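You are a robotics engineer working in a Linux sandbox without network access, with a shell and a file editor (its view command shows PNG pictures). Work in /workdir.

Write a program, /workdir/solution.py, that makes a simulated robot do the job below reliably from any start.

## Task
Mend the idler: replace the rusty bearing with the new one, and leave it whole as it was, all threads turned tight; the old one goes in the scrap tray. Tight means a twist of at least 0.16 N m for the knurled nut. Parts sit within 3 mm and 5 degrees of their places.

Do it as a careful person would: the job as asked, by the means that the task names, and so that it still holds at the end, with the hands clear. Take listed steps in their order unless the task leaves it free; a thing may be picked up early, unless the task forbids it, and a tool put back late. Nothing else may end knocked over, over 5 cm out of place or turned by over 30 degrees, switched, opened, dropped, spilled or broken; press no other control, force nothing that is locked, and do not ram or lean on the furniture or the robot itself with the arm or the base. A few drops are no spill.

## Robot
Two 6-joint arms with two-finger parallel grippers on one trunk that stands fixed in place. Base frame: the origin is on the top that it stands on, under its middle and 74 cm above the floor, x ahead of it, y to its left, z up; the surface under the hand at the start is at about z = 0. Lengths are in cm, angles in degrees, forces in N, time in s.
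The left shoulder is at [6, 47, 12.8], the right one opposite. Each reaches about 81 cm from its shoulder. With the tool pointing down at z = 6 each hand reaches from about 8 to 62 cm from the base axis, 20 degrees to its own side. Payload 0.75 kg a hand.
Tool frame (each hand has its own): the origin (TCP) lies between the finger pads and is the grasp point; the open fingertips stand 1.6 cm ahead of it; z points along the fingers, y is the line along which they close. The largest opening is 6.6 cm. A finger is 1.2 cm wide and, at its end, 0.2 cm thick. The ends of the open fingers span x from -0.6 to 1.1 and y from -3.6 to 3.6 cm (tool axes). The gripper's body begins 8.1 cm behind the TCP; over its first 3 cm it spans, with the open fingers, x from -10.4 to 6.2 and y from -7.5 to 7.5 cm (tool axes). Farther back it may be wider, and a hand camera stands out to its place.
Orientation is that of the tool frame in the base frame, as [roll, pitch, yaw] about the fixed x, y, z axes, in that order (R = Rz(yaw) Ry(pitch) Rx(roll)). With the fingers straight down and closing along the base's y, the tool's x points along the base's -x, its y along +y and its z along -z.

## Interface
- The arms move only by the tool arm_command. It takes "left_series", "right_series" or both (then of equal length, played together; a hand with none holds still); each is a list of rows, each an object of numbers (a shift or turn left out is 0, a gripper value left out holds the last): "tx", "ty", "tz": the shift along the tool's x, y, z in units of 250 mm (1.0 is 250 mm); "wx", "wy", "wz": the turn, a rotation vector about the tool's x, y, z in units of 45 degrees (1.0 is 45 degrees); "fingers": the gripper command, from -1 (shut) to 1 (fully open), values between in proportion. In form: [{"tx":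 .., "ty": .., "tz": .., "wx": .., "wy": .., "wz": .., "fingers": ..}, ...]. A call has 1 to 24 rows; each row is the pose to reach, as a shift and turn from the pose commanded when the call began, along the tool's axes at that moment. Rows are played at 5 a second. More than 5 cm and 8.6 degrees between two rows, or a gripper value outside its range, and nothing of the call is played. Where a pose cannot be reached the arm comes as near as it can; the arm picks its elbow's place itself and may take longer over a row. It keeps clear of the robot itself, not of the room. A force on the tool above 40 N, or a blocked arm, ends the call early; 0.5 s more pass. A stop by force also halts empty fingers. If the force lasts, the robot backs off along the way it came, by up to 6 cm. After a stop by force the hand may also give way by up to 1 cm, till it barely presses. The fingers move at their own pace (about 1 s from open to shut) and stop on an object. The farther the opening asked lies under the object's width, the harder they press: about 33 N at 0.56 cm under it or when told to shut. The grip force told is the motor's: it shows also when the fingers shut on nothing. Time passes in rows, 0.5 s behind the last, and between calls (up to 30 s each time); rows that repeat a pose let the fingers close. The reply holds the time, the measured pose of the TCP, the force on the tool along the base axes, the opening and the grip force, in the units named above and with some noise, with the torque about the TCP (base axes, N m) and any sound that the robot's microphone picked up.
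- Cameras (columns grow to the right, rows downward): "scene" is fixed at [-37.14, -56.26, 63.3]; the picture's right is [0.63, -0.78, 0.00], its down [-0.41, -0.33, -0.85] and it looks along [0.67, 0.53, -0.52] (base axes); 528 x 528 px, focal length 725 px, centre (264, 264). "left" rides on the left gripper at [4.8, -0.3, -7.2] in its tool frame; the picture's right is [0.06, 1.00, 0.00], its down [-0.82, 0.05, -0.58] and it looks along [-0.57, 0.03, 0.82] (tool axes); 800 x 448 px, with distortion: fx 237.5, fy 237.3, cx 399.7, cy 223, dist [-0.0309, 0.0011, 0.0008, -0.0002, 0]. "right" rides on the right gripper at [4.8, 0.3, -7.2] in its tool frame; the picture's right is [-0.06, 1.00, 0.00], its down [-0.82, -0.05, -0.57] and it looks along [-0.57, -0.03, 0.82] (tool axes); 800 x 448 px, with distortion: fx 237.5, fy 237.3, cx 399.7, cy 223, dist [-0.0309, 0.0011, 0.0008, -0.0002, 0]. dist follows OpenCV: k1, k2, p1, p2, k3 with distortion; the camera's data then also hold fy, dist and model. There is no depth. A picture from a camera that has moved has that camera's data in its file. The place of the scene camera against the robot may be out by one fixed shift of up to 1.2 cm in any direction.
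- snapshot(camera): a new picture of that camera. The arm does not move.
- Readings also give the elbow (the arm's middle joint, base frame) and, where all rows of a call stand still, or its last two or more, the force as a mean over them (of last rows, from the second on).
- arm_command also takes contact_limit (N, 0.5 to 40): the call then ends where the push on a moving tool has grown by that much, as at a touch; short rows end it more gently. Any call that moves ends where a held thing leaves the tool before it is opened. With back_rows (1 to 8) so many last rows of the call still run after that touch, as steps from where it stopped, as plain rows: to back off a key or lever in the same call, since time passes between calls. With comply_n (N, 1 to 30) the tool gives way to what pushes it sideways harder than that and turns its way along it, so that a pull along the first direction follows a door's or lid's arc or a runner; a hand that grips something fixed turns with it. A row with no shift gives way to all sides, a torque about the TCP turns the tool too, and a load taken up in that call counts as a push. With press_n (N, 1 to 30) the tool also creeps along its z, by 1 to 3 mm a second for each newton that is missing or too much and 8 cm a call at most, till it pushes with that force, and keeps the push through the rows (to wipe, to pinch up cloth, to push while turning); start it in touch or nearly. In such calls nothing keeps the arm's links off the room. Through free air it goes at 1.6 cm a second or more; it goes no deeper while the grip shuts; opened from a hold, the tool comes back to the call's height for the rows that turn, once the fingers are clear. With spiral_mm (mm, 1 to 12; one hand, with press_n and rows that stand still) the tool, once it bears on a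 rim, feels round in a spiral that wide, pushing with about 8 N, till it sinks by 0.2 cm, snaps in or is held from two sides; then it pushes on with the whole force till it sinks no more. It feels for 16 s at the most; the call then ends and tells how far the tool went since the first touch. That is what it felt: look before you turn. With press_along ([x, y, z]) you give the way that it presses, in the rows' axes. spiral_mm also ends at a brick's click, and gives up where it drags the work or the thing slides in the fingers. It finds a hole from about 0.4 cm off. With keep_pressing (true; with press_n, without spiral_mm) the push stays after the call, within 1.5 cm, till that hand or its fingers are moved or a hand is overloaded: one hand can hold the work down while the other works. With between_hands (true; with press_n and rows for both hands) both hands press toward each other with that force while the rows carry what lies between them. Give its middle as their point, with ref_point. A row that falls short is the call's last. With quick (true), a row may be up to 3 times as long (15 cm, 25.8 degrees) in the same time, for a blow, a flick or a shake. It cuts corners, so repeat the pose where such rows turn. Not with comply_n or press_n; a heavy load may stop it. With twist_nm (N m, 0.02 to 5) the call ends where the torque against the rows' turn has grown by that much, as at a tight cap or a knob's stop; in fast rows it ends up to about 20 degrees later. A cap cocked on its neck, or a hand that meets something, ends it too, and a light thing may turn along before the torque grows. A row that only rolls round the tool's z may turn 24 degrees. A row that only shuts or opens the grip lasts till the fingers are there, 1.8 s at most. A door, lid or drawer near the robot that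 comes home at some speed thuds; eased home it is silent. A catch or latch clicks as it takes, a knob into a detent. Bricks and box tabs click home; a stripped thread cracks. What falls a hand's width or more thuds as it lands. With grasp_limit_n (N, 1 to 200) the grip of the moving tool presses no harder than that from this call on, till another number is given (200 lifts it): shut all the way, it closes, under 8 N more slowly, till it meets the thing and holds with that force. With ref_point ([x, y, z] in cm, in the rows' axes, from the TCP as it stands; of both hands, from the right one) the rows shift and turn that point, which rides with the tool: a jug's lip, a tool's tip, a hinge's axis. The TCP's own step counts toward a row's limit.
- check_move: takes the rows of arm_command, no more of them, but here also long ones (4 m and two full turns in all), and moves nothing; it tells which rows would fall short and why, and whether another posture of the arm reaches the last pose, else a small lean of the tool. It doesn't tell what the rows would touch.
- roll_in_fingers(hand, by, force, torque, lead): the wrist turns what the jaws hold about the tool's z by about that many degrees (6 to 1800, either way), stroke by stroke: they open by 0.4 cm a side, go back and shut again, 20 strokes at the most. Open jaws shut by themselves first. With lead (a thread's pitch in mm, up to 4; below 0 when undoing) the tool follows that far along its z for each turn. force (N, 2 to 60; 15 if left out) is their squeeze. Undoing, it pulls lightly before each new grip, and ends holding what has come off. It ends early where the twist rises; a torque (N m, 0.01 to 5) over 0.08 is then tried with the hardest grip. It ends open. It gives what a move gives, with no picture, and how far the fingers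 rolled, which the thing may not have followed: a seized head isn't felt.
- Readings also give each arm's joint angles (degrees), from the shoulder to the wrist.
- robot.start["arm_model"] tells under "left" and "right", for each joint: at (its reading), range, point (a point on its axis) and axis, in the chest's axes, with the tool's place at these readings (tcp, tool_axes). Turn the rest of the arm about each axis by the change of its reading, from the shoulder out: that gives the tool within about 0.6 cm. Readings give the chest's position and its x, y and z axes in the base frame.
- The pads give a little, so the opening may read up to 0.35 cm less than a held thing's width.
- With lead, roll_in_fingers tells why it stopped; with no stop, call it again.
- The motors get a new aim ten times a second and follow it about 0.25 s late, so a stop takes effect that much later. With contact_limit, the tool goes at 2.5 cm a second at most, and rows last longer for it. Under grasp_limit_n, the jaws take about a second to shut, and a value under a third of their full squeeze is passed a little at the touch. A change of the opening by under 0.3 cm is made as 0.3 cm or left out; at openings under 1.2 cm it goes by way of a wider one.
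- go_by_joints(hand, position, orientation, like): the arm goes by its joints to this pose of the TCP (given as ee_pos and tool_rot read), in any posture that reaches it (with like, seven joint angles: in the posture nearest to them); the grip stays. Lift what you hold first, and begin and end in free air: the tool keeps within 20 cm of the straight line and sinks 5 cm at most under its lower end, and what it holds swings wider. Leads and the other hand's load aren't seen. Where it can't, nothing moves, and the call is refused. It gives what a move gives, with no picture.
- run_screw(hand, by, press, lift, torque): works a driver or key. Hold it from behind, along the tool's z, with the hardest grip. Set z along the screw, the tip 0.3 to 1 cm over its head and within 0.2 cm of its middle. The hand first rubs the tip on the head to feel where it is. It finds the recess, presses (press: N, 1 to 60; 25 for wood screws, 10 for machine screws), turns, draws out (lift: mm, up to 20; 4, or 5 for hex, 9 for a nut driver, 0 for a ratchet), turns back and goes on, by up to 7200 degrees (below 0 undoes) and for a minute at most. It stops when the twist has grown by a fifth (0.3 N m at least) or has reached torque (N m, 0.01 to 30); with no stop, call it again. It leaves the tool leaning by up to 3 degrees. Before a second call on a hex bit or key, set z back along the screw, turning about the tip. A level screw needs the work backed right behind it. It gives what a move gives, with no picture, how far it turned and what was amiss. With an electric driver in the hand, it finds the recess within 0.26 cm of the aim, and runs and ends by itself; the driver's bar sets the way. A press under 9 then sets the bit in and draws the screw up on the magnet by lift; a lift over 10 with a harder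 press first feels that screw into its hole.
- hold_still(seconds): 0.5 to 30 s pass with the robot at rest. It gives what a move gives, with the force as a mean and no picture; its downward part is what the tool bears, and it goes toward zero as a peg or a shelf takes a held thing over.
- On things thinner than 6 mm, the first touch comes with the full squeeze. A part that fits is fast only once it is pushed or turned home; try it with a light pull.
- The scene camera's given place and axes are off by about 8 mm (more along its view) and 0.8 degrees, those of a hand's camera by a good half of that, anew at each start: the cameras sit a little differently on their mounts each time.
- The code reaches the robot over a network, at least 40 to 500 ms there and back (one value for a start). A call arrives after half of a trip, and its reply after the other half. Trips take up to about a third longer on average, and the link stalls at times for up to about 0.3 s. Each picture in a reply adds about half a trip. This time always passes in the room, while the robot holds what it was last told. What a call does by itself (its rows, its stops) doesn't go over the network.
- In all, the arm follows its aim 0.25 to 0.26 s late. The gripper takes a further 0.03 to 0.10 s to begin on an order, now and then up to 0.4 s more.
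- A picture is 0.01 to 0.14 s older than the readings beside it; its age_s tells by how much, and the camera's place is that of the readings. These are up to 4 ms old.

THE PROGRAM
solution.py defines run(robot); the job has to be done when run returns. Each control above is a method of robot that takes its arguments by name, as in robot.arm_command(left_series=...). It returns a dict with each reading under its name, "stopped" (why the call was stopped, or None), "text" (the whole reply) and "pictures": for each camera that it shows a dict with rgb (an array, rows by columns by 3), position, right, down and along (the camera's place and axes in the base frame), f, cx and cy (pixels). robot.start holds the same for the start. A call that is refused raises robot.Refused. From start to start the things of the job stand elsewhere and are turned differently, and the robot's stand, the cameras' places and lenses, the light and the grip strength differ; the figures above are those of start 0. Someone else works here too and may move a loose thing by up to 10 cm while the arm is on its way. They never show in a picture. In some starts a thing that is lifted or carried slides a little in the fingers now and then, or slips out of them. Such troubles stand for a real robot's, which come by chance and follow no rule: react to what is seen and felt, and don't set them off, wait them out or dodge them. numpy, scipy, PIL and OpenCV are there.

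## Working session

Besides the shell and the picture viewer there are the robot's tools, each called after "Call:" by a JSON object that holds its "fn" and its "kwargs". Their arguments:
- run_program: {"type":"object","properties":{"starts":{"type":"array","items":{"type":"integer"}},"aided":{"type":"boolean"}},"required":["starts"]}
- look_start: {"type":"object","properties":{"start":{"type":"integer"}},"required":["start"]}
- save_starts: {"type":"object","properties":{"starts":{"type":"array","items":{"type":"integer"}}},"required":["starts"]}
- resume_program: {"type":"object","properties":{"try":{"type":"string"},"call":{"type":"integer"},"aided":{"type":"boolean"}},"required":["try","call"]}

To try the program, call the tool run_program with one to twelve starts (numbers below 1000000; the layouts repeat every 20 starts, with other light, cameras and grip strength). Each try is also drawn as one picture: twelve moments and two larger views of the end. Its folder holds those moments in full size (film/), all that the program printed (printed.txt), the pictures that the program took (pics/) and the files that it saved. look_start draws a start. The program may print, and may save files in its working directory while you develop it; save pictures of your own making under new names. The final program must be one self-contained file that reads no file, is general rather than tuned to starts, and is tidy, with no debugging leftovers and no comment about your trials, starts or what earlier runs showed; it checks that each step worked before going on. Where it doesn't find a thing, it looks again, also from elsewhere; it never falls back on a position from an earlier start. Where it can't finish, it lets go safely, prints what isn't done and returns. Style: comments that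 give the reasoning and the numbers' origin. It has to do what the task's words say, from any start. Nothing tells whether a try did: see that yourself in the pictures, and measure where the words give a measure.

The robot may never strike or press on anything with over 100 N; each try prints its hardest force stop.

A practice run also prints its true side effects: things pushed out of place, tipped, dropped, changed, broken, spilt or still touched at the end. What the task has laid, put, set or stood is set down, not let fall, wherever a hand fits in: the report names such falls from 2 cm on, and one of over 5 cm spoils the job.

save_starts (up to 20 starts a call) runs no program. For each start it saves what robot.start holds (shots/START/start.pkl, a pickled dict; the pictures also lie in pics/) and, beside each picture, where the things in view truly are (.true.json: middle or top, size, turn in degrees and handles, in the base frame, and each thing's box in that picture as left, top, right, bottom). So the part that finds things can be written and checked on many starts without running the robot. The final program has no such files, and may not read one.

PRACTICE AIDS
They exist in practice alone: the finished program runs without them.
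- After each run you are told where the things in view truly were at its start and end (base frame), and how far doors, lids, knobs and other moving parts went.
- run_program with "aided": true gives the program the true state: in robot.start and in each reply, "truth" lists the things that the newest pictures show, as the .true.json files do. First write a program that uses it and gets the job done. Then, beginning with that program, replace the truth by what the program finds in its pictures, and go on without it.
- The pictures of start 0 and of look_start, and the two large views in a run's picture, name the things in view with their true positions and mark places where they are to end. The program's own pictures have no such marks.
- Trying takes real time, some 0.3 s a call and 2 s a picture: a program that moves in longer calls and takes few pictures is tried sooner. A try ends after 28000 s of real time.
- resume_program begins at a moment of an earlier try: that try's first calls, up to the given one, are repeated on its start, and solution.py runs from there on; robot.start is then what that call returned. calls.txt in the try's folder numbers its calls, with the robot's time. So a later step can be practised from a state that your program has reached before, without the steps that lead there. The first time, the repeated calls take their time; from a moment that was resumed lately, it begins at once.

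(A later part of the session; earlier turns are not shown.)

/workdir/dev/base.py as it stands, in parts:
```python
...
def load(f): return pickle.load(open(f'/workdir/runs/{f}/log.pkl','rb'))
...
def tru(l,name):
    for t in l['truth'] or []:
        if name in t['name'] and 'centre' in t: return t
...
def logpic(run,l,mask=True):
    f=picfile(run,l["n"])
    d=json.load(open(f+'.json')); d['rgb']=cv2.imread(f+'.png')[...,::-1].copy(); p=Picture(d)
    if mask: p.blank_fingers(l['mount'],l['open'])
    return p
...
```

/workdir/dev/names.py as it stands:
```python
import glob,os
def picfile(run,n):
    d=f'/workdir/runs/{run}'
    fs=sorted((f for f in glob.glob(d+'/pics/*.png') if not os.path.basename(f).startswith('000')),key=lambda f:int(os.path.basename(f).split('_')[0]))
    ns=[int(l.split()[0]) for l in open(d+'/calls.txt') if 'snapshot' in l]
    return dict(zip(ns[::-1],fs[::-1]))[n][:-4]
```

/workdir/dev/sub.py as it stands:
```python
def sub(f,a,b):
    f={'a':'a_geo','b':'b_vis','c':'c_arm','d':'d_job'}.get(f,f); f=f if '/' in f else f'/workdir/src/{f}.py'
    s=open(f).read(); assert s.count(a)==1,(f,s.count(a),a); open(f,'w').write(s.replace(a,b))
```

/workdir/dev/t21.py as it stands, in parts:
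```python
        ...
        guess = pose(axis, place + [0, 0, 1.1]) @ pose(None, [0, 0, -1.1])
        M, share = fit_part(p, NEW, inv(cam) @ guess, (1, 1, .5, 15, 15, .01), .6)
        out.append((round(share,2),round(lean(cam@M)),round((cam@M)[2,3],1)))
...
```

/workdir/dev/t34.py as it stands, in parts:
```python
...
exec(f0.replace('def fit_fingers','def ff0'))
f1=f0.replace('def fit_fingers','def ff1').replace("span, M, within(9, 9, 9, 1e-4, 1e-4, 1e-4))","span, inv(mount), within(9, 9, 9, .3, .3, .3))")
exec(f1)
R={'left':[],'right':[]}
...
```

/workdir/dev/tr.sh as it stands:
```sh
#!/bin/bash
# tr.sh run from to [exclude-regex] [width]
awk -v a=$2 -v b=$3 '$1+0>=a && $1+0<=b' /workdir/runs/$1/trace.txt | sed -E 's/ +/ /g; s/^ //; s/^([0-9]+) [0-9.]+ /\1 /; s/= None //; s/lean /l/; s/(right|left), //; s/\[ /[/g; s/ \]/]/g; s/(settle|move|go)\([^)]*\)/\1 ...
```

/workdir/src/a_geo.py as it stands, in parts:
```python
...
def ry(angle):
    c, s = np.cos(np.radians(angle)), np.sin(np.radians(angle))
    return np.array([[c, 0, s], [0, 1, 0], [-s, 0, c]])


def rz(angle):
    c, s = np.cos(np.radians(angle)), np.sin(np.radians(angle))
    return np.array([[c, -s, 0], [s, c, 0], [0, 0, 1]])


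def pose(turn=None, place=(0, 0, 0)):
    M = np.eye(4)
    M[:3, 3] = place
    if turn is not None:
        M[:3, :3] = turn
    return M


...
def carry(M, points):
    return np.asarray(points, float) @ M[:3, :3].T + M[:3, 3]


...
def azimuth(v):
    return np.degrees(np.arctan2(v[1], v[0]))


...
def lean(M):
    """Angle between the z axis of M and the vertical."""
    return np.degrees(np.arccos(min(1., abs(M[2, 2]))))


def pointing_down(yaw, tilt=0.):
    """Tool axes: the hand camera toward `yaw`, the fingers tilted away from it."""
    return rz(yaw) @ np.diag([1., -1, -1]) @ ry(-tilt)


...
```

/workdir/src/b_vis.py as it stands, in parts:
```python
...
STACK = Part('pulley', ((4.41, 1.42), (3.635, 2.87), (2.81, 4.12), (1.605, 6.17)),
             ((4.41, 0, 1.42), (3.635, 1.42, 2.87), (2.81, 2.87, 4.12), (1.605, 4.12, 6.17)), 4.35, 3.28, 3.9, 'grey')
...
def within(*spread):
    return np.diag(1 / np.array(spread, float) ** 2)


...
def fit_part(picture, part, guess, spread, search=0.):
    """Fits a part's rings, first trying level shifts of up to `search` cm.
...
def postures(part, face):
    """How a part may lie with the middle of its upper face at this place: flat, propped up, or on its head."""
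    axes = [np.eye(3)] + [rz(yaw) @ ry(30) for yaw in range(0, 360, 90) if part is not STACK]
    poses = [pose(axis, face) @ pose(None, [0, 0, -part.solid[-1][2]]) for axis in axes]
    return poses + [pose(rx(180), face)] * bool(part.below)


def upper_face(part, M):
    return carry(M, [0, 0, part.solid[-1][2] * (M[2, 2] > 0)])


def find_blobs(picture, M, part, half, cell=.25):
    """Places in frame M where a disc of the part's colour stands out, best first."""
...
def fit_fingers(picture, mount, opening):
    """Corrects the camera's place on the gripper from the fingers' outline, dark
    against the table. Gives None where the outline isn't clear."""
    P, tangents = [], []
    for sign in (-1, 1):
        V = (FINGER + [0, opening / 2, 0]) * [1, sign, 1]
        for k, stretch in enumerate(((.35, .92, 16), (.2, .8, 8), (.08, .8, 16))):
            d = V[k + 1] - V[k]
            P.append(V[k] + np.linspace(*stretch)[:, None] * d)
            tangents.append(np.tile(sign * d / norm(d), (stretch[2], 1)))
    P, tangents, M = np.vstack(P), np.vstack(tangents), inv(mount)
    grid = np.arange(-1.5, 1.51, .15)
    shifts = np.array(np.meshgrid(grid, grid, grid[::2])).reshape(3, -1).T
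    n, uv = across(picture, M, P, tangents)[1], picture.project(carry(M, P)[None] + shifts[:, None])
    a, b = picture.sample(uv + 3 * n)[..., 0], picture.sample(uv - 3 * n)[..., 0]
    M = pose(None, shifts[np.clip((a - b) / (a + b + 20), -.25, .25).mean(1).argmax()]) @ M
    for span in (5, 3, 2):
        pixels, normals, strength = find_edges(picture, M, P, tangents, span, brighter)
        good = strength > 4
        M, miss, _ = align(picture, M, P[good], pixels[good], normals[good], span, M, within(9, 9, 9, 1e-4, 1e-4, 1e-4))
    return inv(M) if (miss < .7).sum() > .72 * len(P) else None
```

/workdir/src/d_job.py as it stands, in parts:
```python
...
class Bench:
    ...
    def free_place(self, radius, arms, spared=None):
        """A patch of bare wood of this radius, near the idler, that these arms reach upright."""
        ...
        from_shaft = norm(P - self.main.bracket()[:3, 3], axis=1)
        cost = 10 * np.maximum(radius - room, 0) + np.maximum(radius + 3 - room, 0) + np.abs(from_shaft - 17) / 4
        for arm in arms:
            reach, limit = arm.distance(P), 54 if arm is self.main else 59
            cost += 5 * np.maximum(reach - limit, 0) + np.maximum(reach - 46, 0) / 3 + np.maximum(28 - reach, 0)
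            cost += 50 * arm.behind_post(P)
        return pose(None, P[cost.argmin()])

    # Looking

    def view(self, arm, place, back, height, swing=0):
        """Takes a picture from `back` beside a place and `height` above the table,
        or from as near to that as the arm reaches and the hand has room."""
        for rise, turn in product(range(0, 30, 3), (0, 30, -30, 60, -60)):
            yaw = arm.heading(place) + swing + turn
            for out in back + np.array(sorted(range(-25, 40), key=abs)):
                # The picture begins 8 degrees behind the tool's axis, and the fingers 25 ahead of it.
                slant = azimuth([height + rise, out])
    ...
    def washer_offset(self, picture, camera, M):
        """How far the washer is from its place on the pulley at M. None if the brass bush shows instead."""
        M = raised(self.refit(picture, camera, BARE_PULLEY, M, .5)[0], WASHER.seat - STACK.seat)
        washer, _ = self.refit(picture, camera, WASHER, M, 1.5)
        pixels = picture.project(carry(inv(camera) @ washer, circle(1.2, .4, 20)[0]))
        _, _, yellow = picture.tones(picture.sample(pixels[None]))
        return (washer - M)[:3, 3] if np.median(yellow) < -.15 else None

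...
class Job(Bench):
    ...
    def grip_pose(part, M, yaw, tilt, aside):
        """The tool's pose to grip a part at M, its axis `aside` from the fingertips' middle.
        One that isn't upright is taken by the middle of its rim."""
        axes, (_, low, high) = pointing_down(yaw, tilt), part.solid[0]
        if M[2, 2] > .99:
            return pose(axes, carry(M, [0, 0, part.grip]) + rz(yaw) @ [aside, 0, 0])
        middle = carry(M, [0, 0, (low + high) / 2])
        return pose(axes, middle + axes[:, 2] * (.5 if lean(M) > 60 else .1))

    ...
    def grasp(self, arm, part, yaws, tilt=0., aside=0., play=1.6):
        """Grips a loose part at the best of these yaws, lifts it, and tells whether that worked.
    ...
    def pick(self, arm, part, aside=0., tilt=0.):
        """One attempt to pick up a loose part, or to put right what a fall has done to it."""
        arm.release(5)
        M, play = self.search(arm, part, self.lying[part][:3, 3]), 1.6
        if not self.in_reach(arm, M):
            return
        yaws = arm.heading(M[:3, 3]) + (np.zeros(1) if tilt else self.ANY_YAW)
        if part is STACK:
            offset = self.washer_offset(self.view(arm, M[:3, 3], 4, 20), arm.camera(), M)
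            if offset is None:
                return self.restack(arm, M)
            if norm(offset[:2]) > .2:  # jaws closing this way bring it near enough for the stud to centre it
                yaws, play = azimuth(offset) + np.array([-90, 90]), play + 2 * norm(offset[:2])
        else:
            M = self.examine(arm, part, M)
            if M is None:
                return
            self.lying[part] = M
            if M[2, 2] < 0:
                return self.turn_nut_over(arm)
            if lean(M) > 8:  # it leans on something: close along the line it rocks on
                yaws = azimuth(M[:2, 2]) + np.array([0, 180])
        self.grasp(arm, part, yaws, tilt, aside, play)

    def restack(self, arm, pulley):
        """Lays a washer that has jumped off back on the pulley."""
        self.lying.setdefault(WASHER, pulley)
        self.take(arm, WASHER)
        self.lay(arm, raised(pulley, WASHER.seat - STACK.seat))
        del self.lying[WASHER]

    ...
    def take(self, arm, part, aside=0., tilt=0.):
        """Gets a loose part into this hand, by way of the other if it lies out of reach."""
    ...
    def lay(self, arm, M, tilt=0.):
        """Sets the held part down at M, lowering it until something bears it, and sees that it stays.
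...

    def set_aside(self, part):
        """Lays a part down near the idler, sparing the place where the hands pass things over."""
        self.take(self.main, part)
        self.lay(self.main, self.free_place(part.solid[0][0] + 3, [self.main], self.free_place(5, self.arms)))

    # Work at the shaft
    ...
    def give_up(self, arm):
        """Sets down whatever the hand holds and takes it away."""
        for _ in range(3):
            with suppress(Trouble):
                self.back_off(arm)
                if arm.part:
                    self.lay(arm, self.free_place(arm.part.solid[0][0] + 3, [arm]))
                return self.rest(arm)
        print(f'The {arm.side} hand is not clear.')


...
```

```bash
cd /workdir && python3 - <<'E'
exec(open('/workdir/dev/sub.py').read())
sub('b',"span, M, within(9, 9, 9, 1e-4, 1e-4, 1e-4))\n    return inv(M) if (miss < .7).sum() > .72 * len(P) else None","span, inv(mount), within(9, 9, 9, .3, .3, .3))\n    return inv(M) if (miss < .7).sum() > .75 * len(P) else None")
sub('b',"Corrects the camera's place on the gripper from","Corrects the camera's pose on the gripper from")
E
ls runs/029_start110 runs/029_start110/film; grep -E "TRUE idler|=====|STOPPED|TROUBLE|SOUND" runs/029_start110/trace.txt | cut -c1-200; cat dev/pm.py; dev/tr.sh 029_start110 150 200 | grep -v " \. tip" | head -70
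```

```text
runs/029_start110:
calls.txt
ck_nutoff.pkl
ck_stackoff.pkl
ck_survey.pkl
film
film.png
log.pkl
pics
printed.txt
solution.py
trace.txt

runs/029_start110/film:
00_0s.png
01_30s.png
02_60s.png
03_83s.png
04_110s.png
05_140s.png
06_186s.png
07_231s.png
08_289s.png
09_369s.png
10_455s.png
11_564s.png
   0    0.0  ===== survey
   4    9.0          TRUE idler bracket [26.4, 3.2, 5.5] 0 -101.0
  31   69.3  ===== nutoff
 115  225.3  ===== stackoff
 158  277.8      TROUBLE the pulley slipped out of the left hand
 158  277.8      SOUND heard: thud
 190  348.3      TROUBLE the pulley was not found
 222  419.6      TROUBLE the pulley was not found
 254  491.4      TROUBLE the pulley was not found
 286  563.3      TROUBLE the pulley was not found
import sys,cv2,numpy as np,glob
# pm.py out scale cols box run:n ...
out,sc,cols,box=sys.argv[1],float(sys.argv[2]),int(sys.argv[3]),sys.argv[4]
ims=[]; exec(open('/workdir/dev/names.py').read())
for a in sys.argv[5:]:
    if ':' in a: run,a=a.split(':')
    im=cv2.imread(picfile(run,int(a))+'.png')
    if box!='-':
        x0,y0,x1,y1=map(int,box.split(',')); im=im[y0:y1,x0:x1]
    im=cv2.resize(im,None,fx=sc,fy=sc,interpolation=cv2.INTER_CUBIC if sc>=1 else cv2.INTER_AREA)
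    cv2.putText(im,f"{run} {a}",(3,14),0,.45,(0,255,255),1); ims.append(im)
while len(ims)%cols: ims.append(ims[0]*0)
cv2.imwrite(out,np.vstack([np.hstack(ims[i:i+cols]) for i in range(0,len(ims),cols)]))
151 TRUE step pulley [26.3, 3.2, 14.0] 1 0
151 TRUE flanged bush [26.4, 3.1, 16.0] 1 0
151 TRUE end washer [26.4, 3.1, 17.5] 1 0
151 sighted True shift [0.01 0.02 -0.01]
153 TRUE step pulley [26.4, 3.1, 14.1] 1 0
153 TRUE flanged bush [26.4, 3.1, 16.1] 1 0
153 TRUE end washer [26.4, 3.1, 17.6] 1 0
153 sighted True shift [-0.01 0.02 -0.]
155 TRUE step pulley [26.4, 3.1, 14.4] 1 0
155 TRUE flanged bush [26.4, 3.1, 16.4] 1 0
155 TRUE end washer [26.4, 3.1, 17.9] 1 0
155 sighted True shift [-0.03 -0.01 -0.01]
157 TRUE step pulley [26.3, 3.0, 14.4] 1 0
157 TRUE flanged bush [26.4, 3.0, 16.4] 1 0
157 TRUE end washer [26.4, 3.0, 17.9] 1 0
157 sighted True shift [0.04 0.01 -0.01]
157 < slide = 11.89 tip [0. -0.07 16.31] l0.3 q5 42 open 3.21 Mz 0.00 part [-0.04 -0.15 11.89]/0.2 
157 free_place(5, [2]) = [14. 2. 0.]/0.0 
157 free_place(7.41, [1], [14. 2. 0.]/0.0) = [34. 21. 0.]/0.0 
158 TROUBLE the pulley slipped out of the left hand
158 SOUND heard: thud
159 move tip [6.35 17.67 11.69] l0.3 q5 3 open 2.95 Mz 0.02 part [6.42 17.62 13.04]/0.4 
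160 go tip [-0.32 1.09 13.53] l0.2 q5 3 open 2.95 Mz 0.01 part [-0.28 1. 14.88]/0.1 
161 TRUE step pulley [30.5, 14.7, 3.3] 11 0
161 TRUE flanged bush [30.6, 15.2, 5.3] 13 0
161 TRUE end washer [26.2, 4.1, 14.4] 1 0
161 TRUE rusty bearing [26.4, 3.2, 3.4] 0 0
162 sighted True shift [-0.05 -0.03 0.01]
162 height_on_shaft(pulley, 0.20) tip [-0.31 1.03 13.53] l0.2 q5 3 open 2.95 Mz 0.01 part [-0.27 0.95 14.88]/0.1 
163 go tip [5.54 18.54 14.62] l0.3 q5 4 open 2.95 Mz -0.01 part [5.61 18.49 15.98]/0.4 
164 TRUE end washer [32.1, 21.7, 15.5] 1 0
164 spot() 
165 go tip [5.03 17.78 10.63] l0.2 q5 -48 open 2.95 Mz 0.01 part [5.11 17.79 11.98]/0.4 
166 TRUE end washer [31.6, 21.0, 11.5] 1 0
166 spot() 
167 go tip [6.6 18.86 10.67] l0.3 q5 54 open 2.95 Mz -0.01 part [6.6 18.78 12.03]/0.5 
168 TRUE end washer [33.1, 22.0, 11.5] 1 0
168 spot() 
169 go tip [17.46 18.67 20.6] l0.1 q5 3 open 2.95 Mz 0.02 part [17.53 18.62 21.95]/0.3 
170 TRUE end washer [44.0, 21.9, 21.4] 1 0
170 spot() 
171 go tip [11.33 28.91 14.95] l0.2 q5 4 open 2.95 Mz 0.00 part [11.41 28.87 16.3]/0.4 
172 TRUE end washer [38.0, 32.2, 15.8] 1 0
172 spot() 
173 go tip [-0.53 28.94 14.83] l0.1 q5 3 open 2.95 Mz 0.00 part [-0.46 28.89 16.18]/0.2 
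174 TRUE end washer [26.1, 32.1, 15.8] 1 0
174 spot() 
175 go tip [-6.22 18.73 14.87] l0.5 q5 4 open 2.95 Mz 0.07 part [-6.18 18.66 16.22]/0.7 
176 TRUE end washer [20.3, 21.8, 15.8] 1 0
176 spot() 
177 go tip [-0.23 8.31 14.8] l0.3 q5 3 open 2.95 Mz 0.02 part [-0.18 8.24 16.15]/0.5 
178 TRUE end washer [26.3, 11.4, 15.7] 1 0
178 spot() 
179 go tip [11.86 8.46 14.64] l0.2 q5 3 open 2.95 Mz -0.03 part [11.92 8.39 16.]/0.1 
180 TRUE end washer [38.4, 11.6, 15.4] 1 0
180 spot() 
182 go tip [17.23 38.85 14.7] l0.2 q5 4 open 2.95 Mz -0.02 part [17.32 38.85 16.05]/0.2 
183 TRUE end washer [43.9, 42.2, 15.5] 1 0
183 spot() 
185 go tip [-17.2 17.93 14.92] l0.3 q5 4 open 2.95 Mz -0.01 part [-17.19 17.84 16.27]/0.5 
186 TRUE end washer [9.1, 20.9, 15.9] 1 0
186 spot() 
187 go tip [-5.83 -1.82 14.48] l0.4 q5 3 open 2.95 Mz 0.00 part [-5.79 -1.91 15.83]/0.2 
188 TRUE end washer [20.6, 1.3, 15.4] 1 0
188 spot() 
189 go tip [13.69 2.47 15.87] l12.2 q5 3 open 2.95 Mz 0.00 part [13.57 2.62 17.21]/12.4 
190 TRUE end washer [40.1, 5.8, 16.7] 11 0
190 spot() 
190 TROUBLE the pulley was not found
191 move tip [13.81 2.67 18.8] l12.1 q5 3 open 2.95 Mz 0.02 part [13.68 2.82 20.14]/12.3 
```

```bash
cd /workdir && python3 dev/pm.py tmp/m.png 0.9 2 - 029_start110:162 164 166 168 178 180
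```

```text
(no output)
```

View /workdir/tmp/m.png

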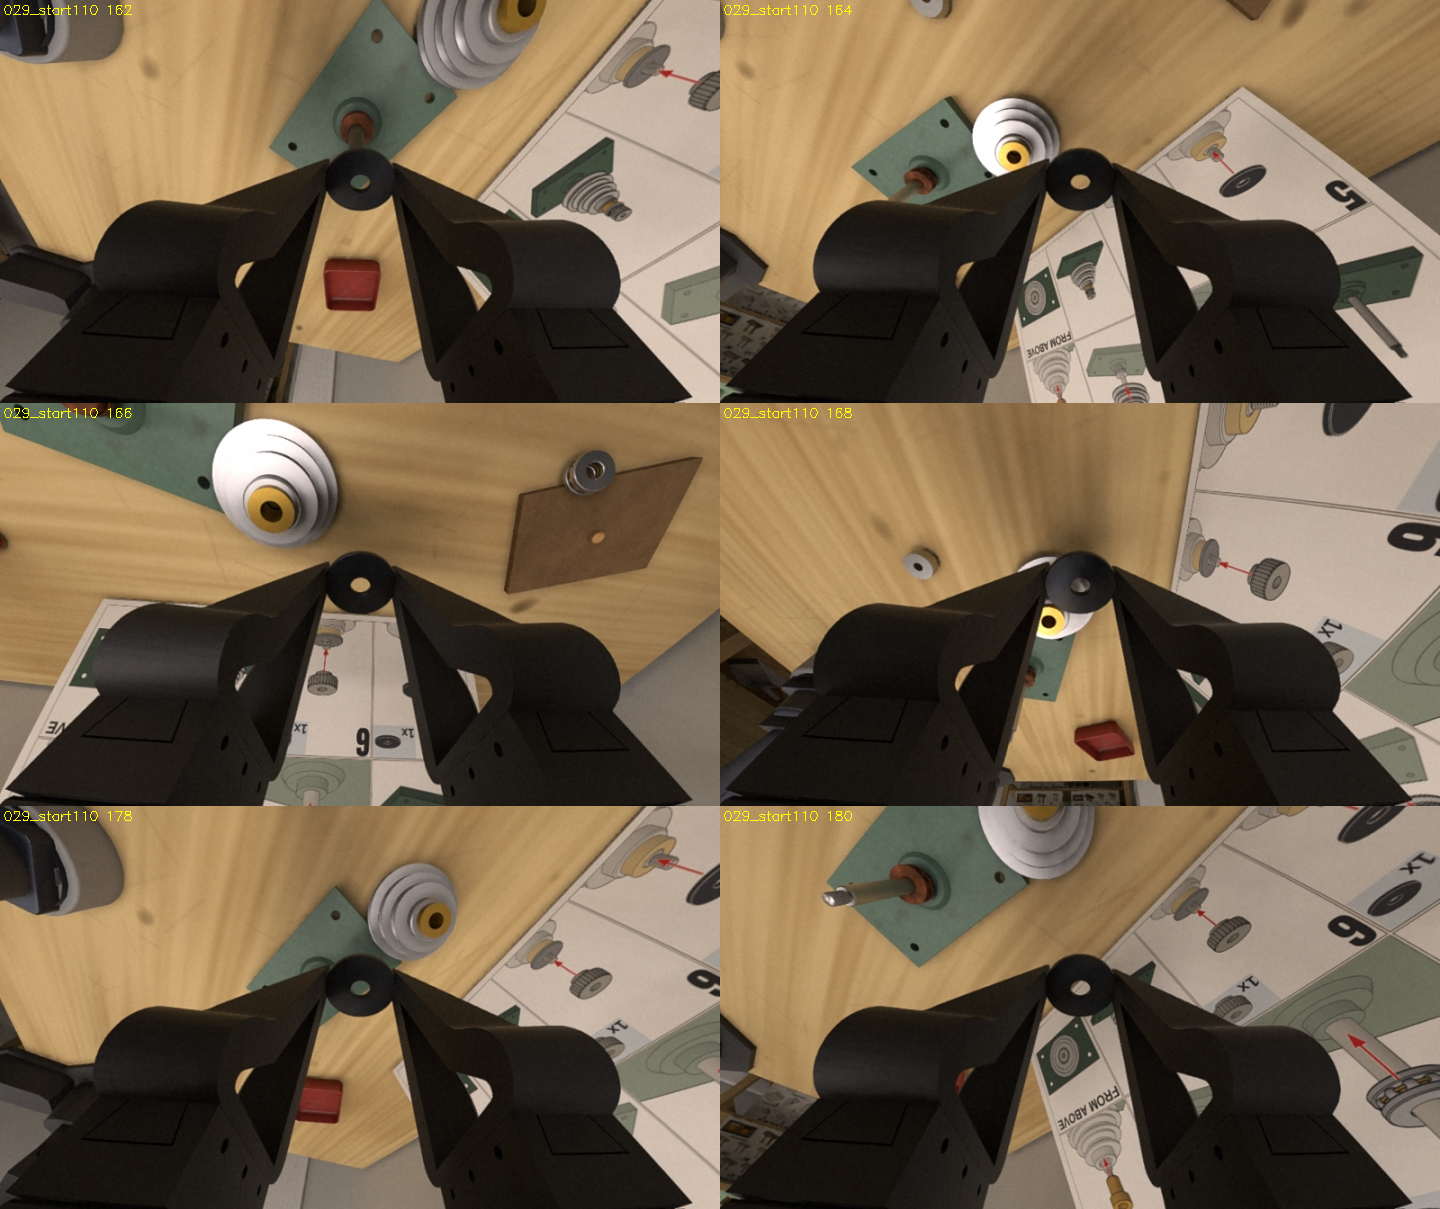

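```bash
cd /workdir && python3 - <<'E'
exec(open('/workdir/dev/base.py').read())
l=load('029_start110')['pics'][-1]; print({k:(type(v).__name__ if k in('truth','p') else v) for k,v in l.items()}); print(l['truth'][:3])
E
cat dev/harness.py | head -120
```

```text
{'n': 286, 'side': 'left', 'cam': array([[ 0.72,  0.47,  0.51, 36.92],
       [ 0.7 , -0.48, -0.54, 10.88],
       [-0.01,  0.74, -0.67, 23.77],
       [ 0.  ,  0.  ,  0.  ,  1.  ]]), 'tool': array([[-0.64,  0.76,  0.14, 41.48],
       [ 0.74,  0.65, -0.16,  6.07],
       [-0.21, -0.  , -0.98, 15.7 ],
       [ 0.  ,  0.  ,  0.  ,  1.  ]]), 'B': array([[ 0.22, -0.98,  0.  , 27.74],
       [ 0.98,  0.22,  0.  ,  3.47],
       [ 0.  ,  0.  ,  1.  ,  0.  ],
       [ 0.  ,  0.  ,  0.  ,  1.  ]]), 'open': 2.95, 'mount': array([[ 0.06, -0.82, -0.57,  5.09],
       [ 1.  ,  0.05,  0.03, -0.27],
       [ 0.  , -0.58,  0.82, -7.81],
       [ 0.  ,  0.  ,  0.  ,  1.  ]]), 'lens': array([[ 0.06, -0.81, -0.58,  4.79],
       [ 1.  ,  0.05,  0.04, -0.31],
       [-0.  , -0.58,  0.81, -9.27],
       [ 0.  ,  0.  ,  0.  ,  1.  ]]), 'held': array([[ 1.  ,  0.  ,  0.  , -0.09],
       [ 0.  , -1.  ,  0.  ,  0.  ],
       [ 0.  ,  0.  , -1.  , -1.35],
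       [ 0.  ,  0.  ,  0.  ,  1.  ]]), 'part': 'washer', 'truth': 'list', 'fn': 'view/search'}
[{'name': 'idler bracket', 'centre': [26.4, 3.2, 5.5], 'size': [16.0, 10.4, 10.9], 'yaw': -101.0, 'tilt': 0, 'foot_top_z': [0.0, 10.9]}, {'name': 'new bearing', 'centre': [24.0, 37.5, 1.2], 'size': [3.0, 2.9, 1.1], 'yaw': 123.0, 'tilt': 29, 'foot_top_z': [-0.1, 2.4]}, {'name': 'step pulley', 'centre': [30.5, 14.7, 3.3], 'size': [8.8, 8.4, 5.0], 'yaw': -62.0, 'tilt': 11, 'foot_top_z': [-0.3, 7.0]}]


# ======================= DEV HARNESS =======================
import pickle, traceback, sys, functools
np.set_printoptions(precision=2, suppress=True, linewidth=220)
class Proxy:
    def __init__(s, robot, n=0):
        s.r, s.n, s.start, s.Refused, s.truth, s.t = robot, n, robot.start, robot.Refused, {}, 0
        s.note(robot.start)
    def note(s, r):
        s.t = r.get('t', s.t); s.last = r
        for t in r.get('truth') or []:
            if 'centre' in t: s.truth[t['name']] = dict(t, n=s.n)
    def __getattr__(s, k):
        f = getattr(s.r, k)
        def g(**kw):
            try: r = f(**kw)
            except s.Refused as e: trace('REFUSED', e); print('[refused]', end=' '); raise
            s.n += 1; s.note(r); return r
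        return g
TRACE = open('trace.txt', 'w'); LOG = []; CALLS = []; DEPTH = [0]; PX = [None]; JOB = [None]
def trace(*a):
    print(f'{PX[0].n:4d} {PX[0].t:6.1f} ' + '  ' * DEPTH[0], *a, file=TRACE, flush=True)
def brief(v):
    if isinstance(v, Arm): return v.side
    if isinstance(v, Part): return v.name
    if isinstance(v, Picture): return 'pic'
    if isinstance(v, np.ndarray): return f'{v[:3,3]}/{lean(v):.1f}' if v.shape == (4, 4) else str(v)
    if isinstance(v, (float, np.floating)): return f'{v:.2f}'
    if isinstance(v, tuple) and len(v) < 4: return '(' + ','.join(map(brief, v)) + ')'
    if isinstance(v, (list, type({}.values()))): return f'[{len(v)}]'
    return str(v)[:60]
def tipof(a):
    B = a.bracket()[:3, 3] if a.anchor is not None else 0
    return f'tip {a.tool()[:3,3]-B} lean {lean(a.tool()):.1f} q5 {a.q[5]:.0f} open {a.opening:.2f} Mz {a.twist:.2f}' + (f' part {(a.tool()@a.held)[:3,3]-B}/{lean(a.tool()@a.held):.1f}' if a.part and a.held is not None else '') + (f' STOP {a.stopped}' if a.stopped else '')
def traced(cls, name, head=False):
    import inspect
    static = isinstance(inspect.getattr_static(cls, name), staticmethod); f = getattr(cls, name)
    def g(*a, **k):
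        arm = next((x for x in a if isinstance(x, Arm)), None)
        if arm is None and not static and name not in ('spot', 'free_place'): arm = a[0].main
        args = ', '.join([brief(x) for x in a[0 if static else 1:]] + [f'{n}={brief(v)}' for n, v in k.items()])
        if name in ('refit', 'spot', 'spot_slab'): args = ''
        if head: trace(f'> {name}({args})')
        DEPTH[0] += 1
        try: r = f(*a, **k)
        finally: DEPTH[0] -= 1
        if name != 'refit' or sys._getframe(1).f_code.co_name in ('grasp', 'lay'):
            trace(f'< {name}' if head else f'{name}({args})', '=', brief(r), tipof(arm) if arm else '', f'held {brief(arm.held)}' if name == 'measure_held' else '')
        return r
    setattr(cls, name, staticmethod(g) if static else g)
for n in 'settle lower roll grip release move'.split(): traced(Arm, n)
for n in HEADS.split(): traced(Job, n, True)
for n in LINES.split(): traced(Job, n)
_snap, _call, _sight = Arm.snap, Arm.call, Arm.sight
SEEN = {}
def snap(self):
    p = _snap(self); P = PX[0]
    LOG.append(dict(n=P.n, side=self.side, cam=self.camera(), tool=self.tool(), B=None if self.anchor is None else self.bracket(), open=self.opening, mount=self.mount, lens=self.lens(), held=self.held, part=self.part and self.part.name, truth=P.last.get('truth'), fn=sys._getframe(1).f_code.co_name + '/' + sys._getframe(2).f_code.co_name))
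    for k, t in P.truth.items():
        if t['n'] == P.n and 'leaflet' not in k:
            v = (t['centre'], t['tilt'], t['yaw'] if 'brack' in k or 'nut' in k else 0)
            if SEEN.get(k) != v: SEEN[k] = v; trace('      TRUE', k, *v)
    return p
def call(self, rows, **kw):
    try: _call(self, rows, **kw)
    finally:
        r = PX[0].last; h = self.side
        CALLS.append(dict(n=PX[0].n, side=h, q=self.q, qc=self.command, way=self.way.copy(), F=r.get(h + '_mean force', r[h + '_force']), M=r[h + '_wrist_torque'], load=self.load, part=self.part and self.part.name))
        if self.stopped: trace('STOPPED', self.stopped, 'F', r[h + '_force'])
        for l in r['text'].split('\n'):
            if any(w in l.lower() for w in ('sound', 'thud', 'click', 'crack', 'heard')): trace('SOUND', l[:150])
        if VERBOSE and self.part: trace('   .', tipof(self), 'F', np.array(r.get(h + '_mean force', r[h + '_force'])))
def sight(self, *a, **k):
    b = inv(self.bracket()) @ self.tool(); r = _sight(self, *a, **k); d = (inv(self.bracket()) @ self.tool())[:3, 3] - b[:3, 3]
    trace('sighted', r, 'shift', d)
    if LOG: LOG[-1].update(cam=self.camera(), tool=self.tool(), B=self.bracket(), mount=self.mount, lens=self.lens())
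    return r
Arm.snap, Arm.call, Arm.sight = snap, call, sight
PARTS = {p.name: p for p in (NUT, STACK, OLD, NEW)}
def enc(v):
    return ('part', v.name) if isinstance(v, Part) else ('arm', v.side) if isinstance(v, Arm) else ('list', [enc(x) for x in v]) if isinstance(v, list) else ('dict', [(enc(k), enc(x)) for k, x in v.items()]) if isinstance(v, dict) else ('raw', v)
def dump(job):
    return dict(n=PX[0].n, job={k: enc(v) for k, v in job.__dict__.items()}, arms={a.side: {k: enc(v) for k, v in a.__dict__.items() if k != 'robot'} for a in job.arms})
def restore(robot, S):
    job = Job.__new__(Job); arms = {h: Arm.__new__(Arm) for h in S['arms']}
    dec = lambda e: PARTS[e[1]] if e[0] == 'part' else arms[e[1]] if e[0] == 'arm' else [dec(x) for x in e[1]] if e[0] == 'list' else {dec(k): dec(x) for k, x in e[1]} if e[0] == 'dict' else e[1]
    for h, a in arms.items(): a.__dict__.update({k: dec(v) for k, v in S['arms'][h].items()}, robot=robot)
    job.__dict__.update({k: dec(v) for k, v in S['job'].items()})
    return job
SHORT = 'survey nutoff stackoff scrap newon stackon nuton rest'.split()
_ti = Trouble.__init__
def ti(self, *a):
    _ti(self, *a); trace('TROUBLE', *a); print(f'[{PX[0].n}: {a[0]}]', end=' ')
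Trouble.__init__ = ti
def run(robot):
    import time; t0 = time.time()
    S = pickle.load(open(f'{RESUME[0]}/ck_{RESUME[1]}.pkl', 'rb')) if RESUME else None
    P = PX[0] = Proxy(robot, S['n'] if S else 0)
    job = JOB[0] = restore(P, S) if S else Job(P)
    steps = list(zip(SHORT, [f for _, f in job.steps()]))
    if S: steps = steps[SHORT.index(RESUME[1]):]
    try:
        for name, step in steps:
            pickle.dump(dump(job), open(f'ck_{name}.pkl', 'wb'))
            trace('=====', name); print(f'{name}@{P.n}', end=' ')
            job.persist(step)
            if name == UNTIL: break
        print('DONE', P.n, P.t, job.main.side, f'wall {time.time() - t0:.0f} cpu {time.process_time():.0f}')
    except Exception as e:
        trace(traceback.format_exc()); print('FAILED', P.n, repr(e))
    pickle.dump(dict(pics=LOG, calls=CALLS), open('log.pkl', 'wb'))
```

```bash
cd /workdir && cat > dev/t35.py <<'E'
exec(open('/workdir/dev/base.py').read())
def spot(picture,camera,part,near,half,slant,tilts):
    around, top, fits = pose(None, [*near[:2], .4]), part.solid[-1][2], []
    for blob in find_blobs(picture, inv(camera) @ around, part, half):
        place = carry(around, blob)
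        G=[pose(None,place)]+[pose(rz(y)@ry(t),place+[0,0,.5]) for t in tilts for y in range(0,360,90)]
        for guess in G:
            M, share = fit_part(picture, part, inv(camera) @ guess, (1, 1, .5, slant, slant, .01), .6)
            if -1.4 < upper_face(part, camera @ M)[2] - top < 2.2 and lean(camera @ M) < 50:
                fits.append((share - lean(camera @ M) / 500, camera @ M))
    return max(fits, key=lambda fit: fit[0], default=(0, None))
import os
for run in sorted(glob.glob('/workdir/runs/02[5-9]*')):
    run=run.split('/')[-1]
    try: L=load(run)['pics']
    except Exception: continue
    k=0
    for a in L:
        t=tru(a,'pulley')
        if a['fn']=='view/search' and t and t['centre'][2]<4.5 and norm(np.array(t['centre'][:2])-a['tool'][:2,3])<14:
            k+=1
            if k>(6 if t['tilt']>3 else 1): continue
            p=logpic(run,a); o=[]
            for sl,ti in (1,()),(15,()),(15,(12,)):
                s,M=spot(p,a['cam'],STACK,t['centre'],16,sl,ti)
                o.append(f"{s:.2f} l{lean(M):4.1f} z{M[2,3]:5.2f} d{norm(carry(M,[0,0,2.5])[:2]-t['centre'][:2]):.1f}" if M is not None else '-')
            print(run[:13].ljust(13),a['n'],t['tilt'],' | '.join(o))
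E
python3 dev/t35.py
```

```text
025_start13   349 0 0.55 l 0.3 z-0.06 d0.4 | 0.55 l 0.4 z-0.06 d0.4 | 0.55 l 0.4 z-0.06 d0.4
025_start14   350 0 0.60 l 0.5 z-0.09 d0.9 | 0.60 l 0.6 z-0.10 d0.9 | 0.60 l 0.6 z-0.10 d0.9
025_start15   267 0 0.70 l 0.3 z-0.16 d0.6 | 0.70 l 0.5 z-0.16 d0.6 | 0.70 l 0.5 z-0.16 d0.6
025_start16   260 0 0.84 l 0.5 z-0.05 d0.4 | 0.84 l 0.6 z-0.08 d0.4 | 0.84 l 0.6 z-0.08 d0.4
025_start17   351 0 0.61 l 0.6 z-0.13 d0.8 | 0.61 l 0.6 z-0.13 d0.8 | 0.61 l 0.6 z-0.13 d0.8
025_start18   363 0 0.53 l 0.6 z-0.22 d0.2 | 0.53 l 0.6 z-0.22 d0.2 | 0.53 l 0.6 z-0.22 d0.2
027_start12   320 0 0.53 l 0.7 z-0.01 d2.3 | 0.53 l 0.7 z-0.02 d2.3 | 0.53 l 0.7 z-0.02 d2.3
027_start14   309 0 0.63 l 0.3 z-0.09 d0.9 | 0.63 l 0.3 z-0.09 d0.9 | 0.63 l 0.3 z-0.09 d0.9
027_start18   364 0 0.59 l 0.3 z-0.18 d0.2 | 0.59 l 0.3 z-0.18 d0.2 | 0.59 l 0.3 z-0.18 d0.2
027_start19   322 0 0.53 l 0.2 z-0.17 d0.5 | 0.53 l 0.2 z-0.17 d0.5 | 0.53 l 0.2 z-0.17 d0.5
027_start7    283 0 0.58 l 0.3 z-0.27 d0.5 | 0.58 l 0.3 z-0.27 d0.5 | 0.58 l 0.3 z-0.27 d0.5
028_start0    351 0 0.56 l 0.6 z-0.11 d0.7 | 0.55 l 0.6 z-0.11 d0.7 | 0.55 l 0.6 z-0.11 d0.7
028_start1    291 0 0.51 l 0.3 z-0.08 d0.7 | 0.51 l 0.3 z-0.08 d0.7 | 0.51 l 0.3 z-0.08 d0.7
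028_start19   211 0 0.48 l 0.4 z-0.12 d0.6 | 0.41 l 1.2 z-0.05 d0.6 | 0.41 l 1.2 z-0.05 d0.6
028_start2    347 0 0.57 l 0.3 z-0.15 d0.6 | 0.58 l 0.3 z-0.15 d0.6 | 0.58 l 0.3 z-0.15 d0.6
028_start5    351 0 0.59 l 0.3 z-0.15 d1.1 | 0.59 l 0.3 z-0.15 d1.1 | 0.59 l 0.3 z-0.15 d1.1
029_start102  192 0 0.54 l 0.6 z-0.13 d0.6 | 0.54 l 0.6 z-0.13 d0.6 | 0.54 l 0.6 z-0.13 d0.6
029_start103  317 0 0.61 l 0.7 z-0.19 d0.6 | 0.61 l 0.7 z-0.19 d0.6 | 0.61 l 0.7 z-0.19 d0.6
029_start104  322 0 0.61 l 0.5 z-0.14 d1.0 | 0.61 l 0.5 z-0.14 d1.0 | 0.61 l 0.5 z-0.14 d1.0
029_start106  391 0 0.63 l 0.1 z-0.17 d0.4 | 0.63 l 0.1 z-0.17 d0.4 | 0.63 l 0.1 z-0.17 d0.4
029_start108  311 0 0.67 l 0.4 z-0.01 d1.2 | 0.67 l 0.4 z-0.01 d1.2 | 0.67 l 0.4 z-0.01 d1.2
029_start109  407 0 0.65 l 0.5 z-0.43 d1.4 | 0.65 l 0.5 z-0.43 d1.4 | 0.65 l 0.5 z-0.43 d1.4
029_start110  164 11 0.26 l 0.1 z 0.11 d0.8 | 0.25 l 0.2 z 0.10 d0.8 | 0.50 l11.2 z 0.88 d1.2
029_start110  166 11 0.26 l 1.4 z 0.38 d1.3 | 0.27 l 1.6 z 0.38 d1.3 | 0.37 l11.5 z 0.72 d1.2
029_start110  168 11 0.25 l 0.4 z 0.44 d2.0 | 0.27 l 0.9 z 0.41 d2.0 | 0.36 l10.4 z 0.81 d1.2
029_start110  176 11 0.17 l 0.4 z 0.16 d2.0 | 0.17 l 2.7 z 0.58 d18.9 | 0.22 l10.1 z 0.83 d19.1
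029_start110  178 11 0.24 l 0.5 z 0.60 d1.5 | 0.25 l 0.7 z 0.56 d1.5 | 0.58 l11.3 z 0.77 d1.5
029_start110  180 11 0.33 l 2.0 z 1.18 d1.4 | 0.51 l 7.7 z 0.87 d1.4 | 0.56 l12.9 z 0.77 d1.4
029_start111  330 0 0.49 l 0.3 z-0.13 d0.5 | 0.50 l 0.4 z-0.13 d0.5 | 0.50 l 0.4 z-0.13 d0.5
029_start113  344 0 0.59 l 0.2 z-0.08 d0.4 | 0.59 l 0.2 z-0.08 d0.4 | 0.59 l 0.2 z-0.08 d0.4
029_start115  262 0 0.73 l 0.6 z-0.17 d0.7 | 0.73 l 0.6 z-0.17 d0.7 | 0.73 l 0.6 z-0.17 d0.7
```

```bash
cd /workdir && python3 - <<'E'
exec(open('/workdir/dev/sub.py').read())
sub('b','''    """How a part may lie with the middle of its upper face at this place: flat, propped up, or on its head."""
    axes = [np.eye(3)] + [rz(yaw) @ ry(30) for yaw in range(0, 360, 90) if part is not STACK]
    poses = [pose(axis, face) @ pose(None, [0, 0, -part.solid[-1][2]]) for axis in axes]
''','''    """How a part may lie with the middle of its widest face at this place: flat, propped up, or on its head."""
    axes = [np.eye(3)] + [rz(yaw) @ ry(13 if part is STACK else 30) for yaw in range(0, 360, 90)]
    poses = [pose(axis, face) @ pose(None, [0, 0, -part.solid[0][2]]) for axis in axes]
''')
sub('b',"return carry(M, [0, 0, part.solid[-1][2] * (M[2, 2] > 0)])","return carry(M, [0, 0, part.solid[0][2] * (M[2, 2] > 0)])")
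sub('d','''part.solid[-1][2], []
        slant = 1 if part is STACK else 15
''','''part.solid[0][2], []
''')
sub('d',"(1, 1, .5, slant, slant, .01), .6)","(1, 1, .5, 15, 15, .01), .6)")
sub('d','''        One that isn't upright is taken by the middle of its rim."""
        axes, (_, low, high) = pointing_down(yaw, tilt), part.solid[0]
        if M[2, 2] > .99:''','''        A ring that isn't upright is taken by the middle of its rim."""
        axes, (_, low, high) = pointing_down(yaw, tilt), part.solid[0]
        if M[2, 2] > .99 or part is STACK:''')
sub('d','''        if part is STACK:
            offset = self.washer_offset(self.view''','''        if part is STACK and lean(M) > 4:
            return self.level_pulley(arm, M)
        if part is STACK:
            offset = self.washer_offset(self.view''')
sub('d','''    def restack(self, arm, pulley):''','''    def level_pulley(self, arm, pulley):
        """Stands a pulley that leans on something on the bare table."""
        if self.grasp(arm, STACK, azimuth(pulley[:2, 2]) + np.array([0, 180])):
            self.lay(arm, self.parking_place(STACK, arm))

    def restack(self, arm, pulley):''')
sub('d','''    def set_aside(self, part):
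        """Lays a part down near the idler, sparing the place where the hands pass things over."""
        self.take(self.main, part)
        self.lay(self.main, self.free_place(part.solid[0][0] + 3, [self.main], self.free_place(5, self.arms)))
''','''    def set_aside(self, part):
        self.take(self.main, part)
        self.lay(self.main, self.parking_place(part, self.main))
''')
sub('d','''    # Looking
''','''    def parking_place(self, part, arm):
        """Room for a part and the fingers, sparing the place where the hands pass things over."""
        return self.free_place(part.solid[0][0] + 3, [arm], self.free_place(5, self.arms))

    # Looking
''')
sub('d',"self.lay(arm, self.free_place(arm.part.solid[0][0] + 3, [arm]))","self.lay(arm, self.parking_place(arm.part, arm))")
E
dev/tr.sh 029_start104 385 445 | grep -v " \. tip" | cut -c1-170 | tail -70
```

```text
390 sighted True shift [-0.03 -0.02 -0.04]
390 < approach = pic tip [0.03 0.1 13.] l0.3 q5 28 open 4.51 Mz 0.02 
390 settle tip [0.03 0.1 13.] l0.3 q5 28 open 4.51 Mz 0.02 
391 move tip [0.04 0.16 10.67] l0.2 q5 28 open 4.51 Mz 0.04 
392 sighted True shift [0.03 -0.02 0.02]
393 move tip [-0.09 0.06 8.28] l0.3 q5 28 open 4.51 Mz -0.02 
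394 sighted True shift [-0.03 0.01 0.03]
400 settle tip [0.04 0.09 8.3] l0.6 q5 29 open 4.51 Mz -0.02 
401 grip(pulley, [21.87 4.98 3.9]/0.0, 200) = True tip [0.01 0.07 8.34] l0.6 q5 29 open 3.21 Mz 0.06 part [-0.01 0. 3.9]/0.3 
401 < grip_on_shaft tip [0.01 0.07 8.34] l0.6 q5 29 open 3.21 Mz 0.06 part [-0.01 0. 3.9]/0.3 
403 TRUE step pulley [22.5, 5.6, 6.6] 1 0
403 TRUE flanged bush [22.5, 5.6, 8.6] 1 0
403 sighted True shift [-0. 0.02 0.01]
405 TRUE step pulley [22.5, 5.6, 7.3] 1 0
405 TRUE flanged bush [22.5, 5.6, 9.3] 1 0
405 sighted True shift [-0. -0.02 0.02]
407 TRUE step pulley [22.5, 5.6, 8.4] 1 0
407 TRUE flanged bush [22.5, 5.6, 10.4] 1 0
407 sighted True shift [-0.01 0.02 -0.02]
409 TRUE step pulley [22.5, 5.6, 9.5] 1 0
409 TRUE flanged bush [22.5, 5.5, 11.5] 1 0
409 sighted True shift [0.01 0. 0.01]
411 TRUE step pulley [22.5, 5.6, 10.6] 1 0
411 TRUE flanged bush [22.5, 5.6, 12.6] 1 0
411 sighted True shift [0. 0. -0.01]
413 TRUE step pulley [22.5, 5.5, 11.7] 1 0
413 TRUE flanged bush [22.5, 5.5, 13.7] 1 0
413 sighted True shift [-0.01 0.01 -0.01]
415 TRUE step pulley [22.6, 5.5, 12.7] 1 0
415 TRUE flanged bush [22.6, 5.5, 14.7] 1 0
415 TRUE end washer [22.6, 5.6, 16.2] 1 0
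415 sighted True shift [-0.02 -0. 0.02]
417 TRUE step pulley [22.6, 5.4, 13.6] 1 0
417 TRUE flanged bush [22.6, 5.4, 15.6] 1 0
417 TRUE end washer [22.7, 5.6, 17.1] 1 0
417 sighted True shift [0.03 0.01 -0.04]
419 TRUE step pulley [22.6, 5.4, 13.8] 1 0
419 TRUE flanged bush [22.6, 5.4, 15.8] 1 0
419 TRUE end washer [22.7, 5.6, 17.3] 1 0
419 sighted True shift [0. 0.01 -0.]
421 TRUE step pulley [22.7, 5.4, 14.1] 1 0
421 TRUE flanged bush [22.7, 5.4, 16.1] 1 0
421 TRUE end washer [22.8, 5.6, 17.6] 1 0
421 sighted True shift [-0.01 -0.01 -0.01]
423 TRUE step pulley [22.8, 5.4, 14.4] 1 0
423 TRUE flanged bush [22.8, 5.4, 16.4] 1 0
423 TRUE end washer [22.8, 5.5, 17.8] 1 0
423 sighted True shift [-0.01 0.02 0.]
425 TRUE step pulley [22.9, 5.3, 14.6] 1 0
425 TRUE flanged bush [22.8, 5.3, 16.6] 1 0
425 TRUE end washer [22.9, 5.5, 18.1] 1 0
425 sighted True shift [0.02 0.01 -0.01]
425 < slide = 12.10 tip [0.33 -0.14 16.53] l1.1 q5 28 open 3.21 Mz -0.02 part [0.4 -0.2 12.1]/1.1 
425 free_place(5, [2]) = [7. 12. 0.]/0.0 
425 free_place(7.41, [1], [7. 12. 0.]/0.0) = [38. 16. 0.]/0.0 
427 go tip [16.18 11.17 6.97] l0.9 q5 -0 open 3.21 Mz -0.01 part [16.27 11.13 2.53]/0.5 
428 TRUE step pulley [38.7, 17.0, 5.1] 0 0
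428 TRUE flanged bush [38.7, 17.0, 7.1] 0 0
428 TRUE end washer [38.6, 17.1, 8.5] 0 0
428 measure_held(left) = True tip [16.18 11.17 6.97] l0.9 q5 -0 open 3.21 Mz -0.01 part [16.34 11.1 2.5]/0.6 held [-0.1 0.04 4.47]/0.6
429 move tip [16.12 11.22 5.3] l0.6 q5 1 open 3.21 Mz -0.01 part [16.26 11.15 0.83]/0.3 
437 lower([37.88 16.08 2.97]/0.6) = True tip [15.98 11.05 4.39] l0.7 q5 0 open 3.21 Mz 0.07 part [16.11 10.96 -0.09]/0.2 
440 move tip [16.07 10.92 8.] l0.9 q5 0 open 4.32 Mz -0.06 
441 TRUE step pulley [38.5, 16.8, 2.5] 0 0
441 TRUE flanged bush [38.5, 16.8, 4.5] 0 0
441 TRUE end washer [38.5, 17.0, 6.0] 0 0
441 refit() = ([38.11 15.94 -0.13]/0.3,0.54) 
441 < lay tip [16.07 10.92 8.] l0.9 q5 0 open 4.32 Mz -0.06 
441 TROUBLE the washer is not in its place
444 move tip [15.96 11.05 10.81] l0.9 q5 0 open 4.71 Mz -0.06 
```

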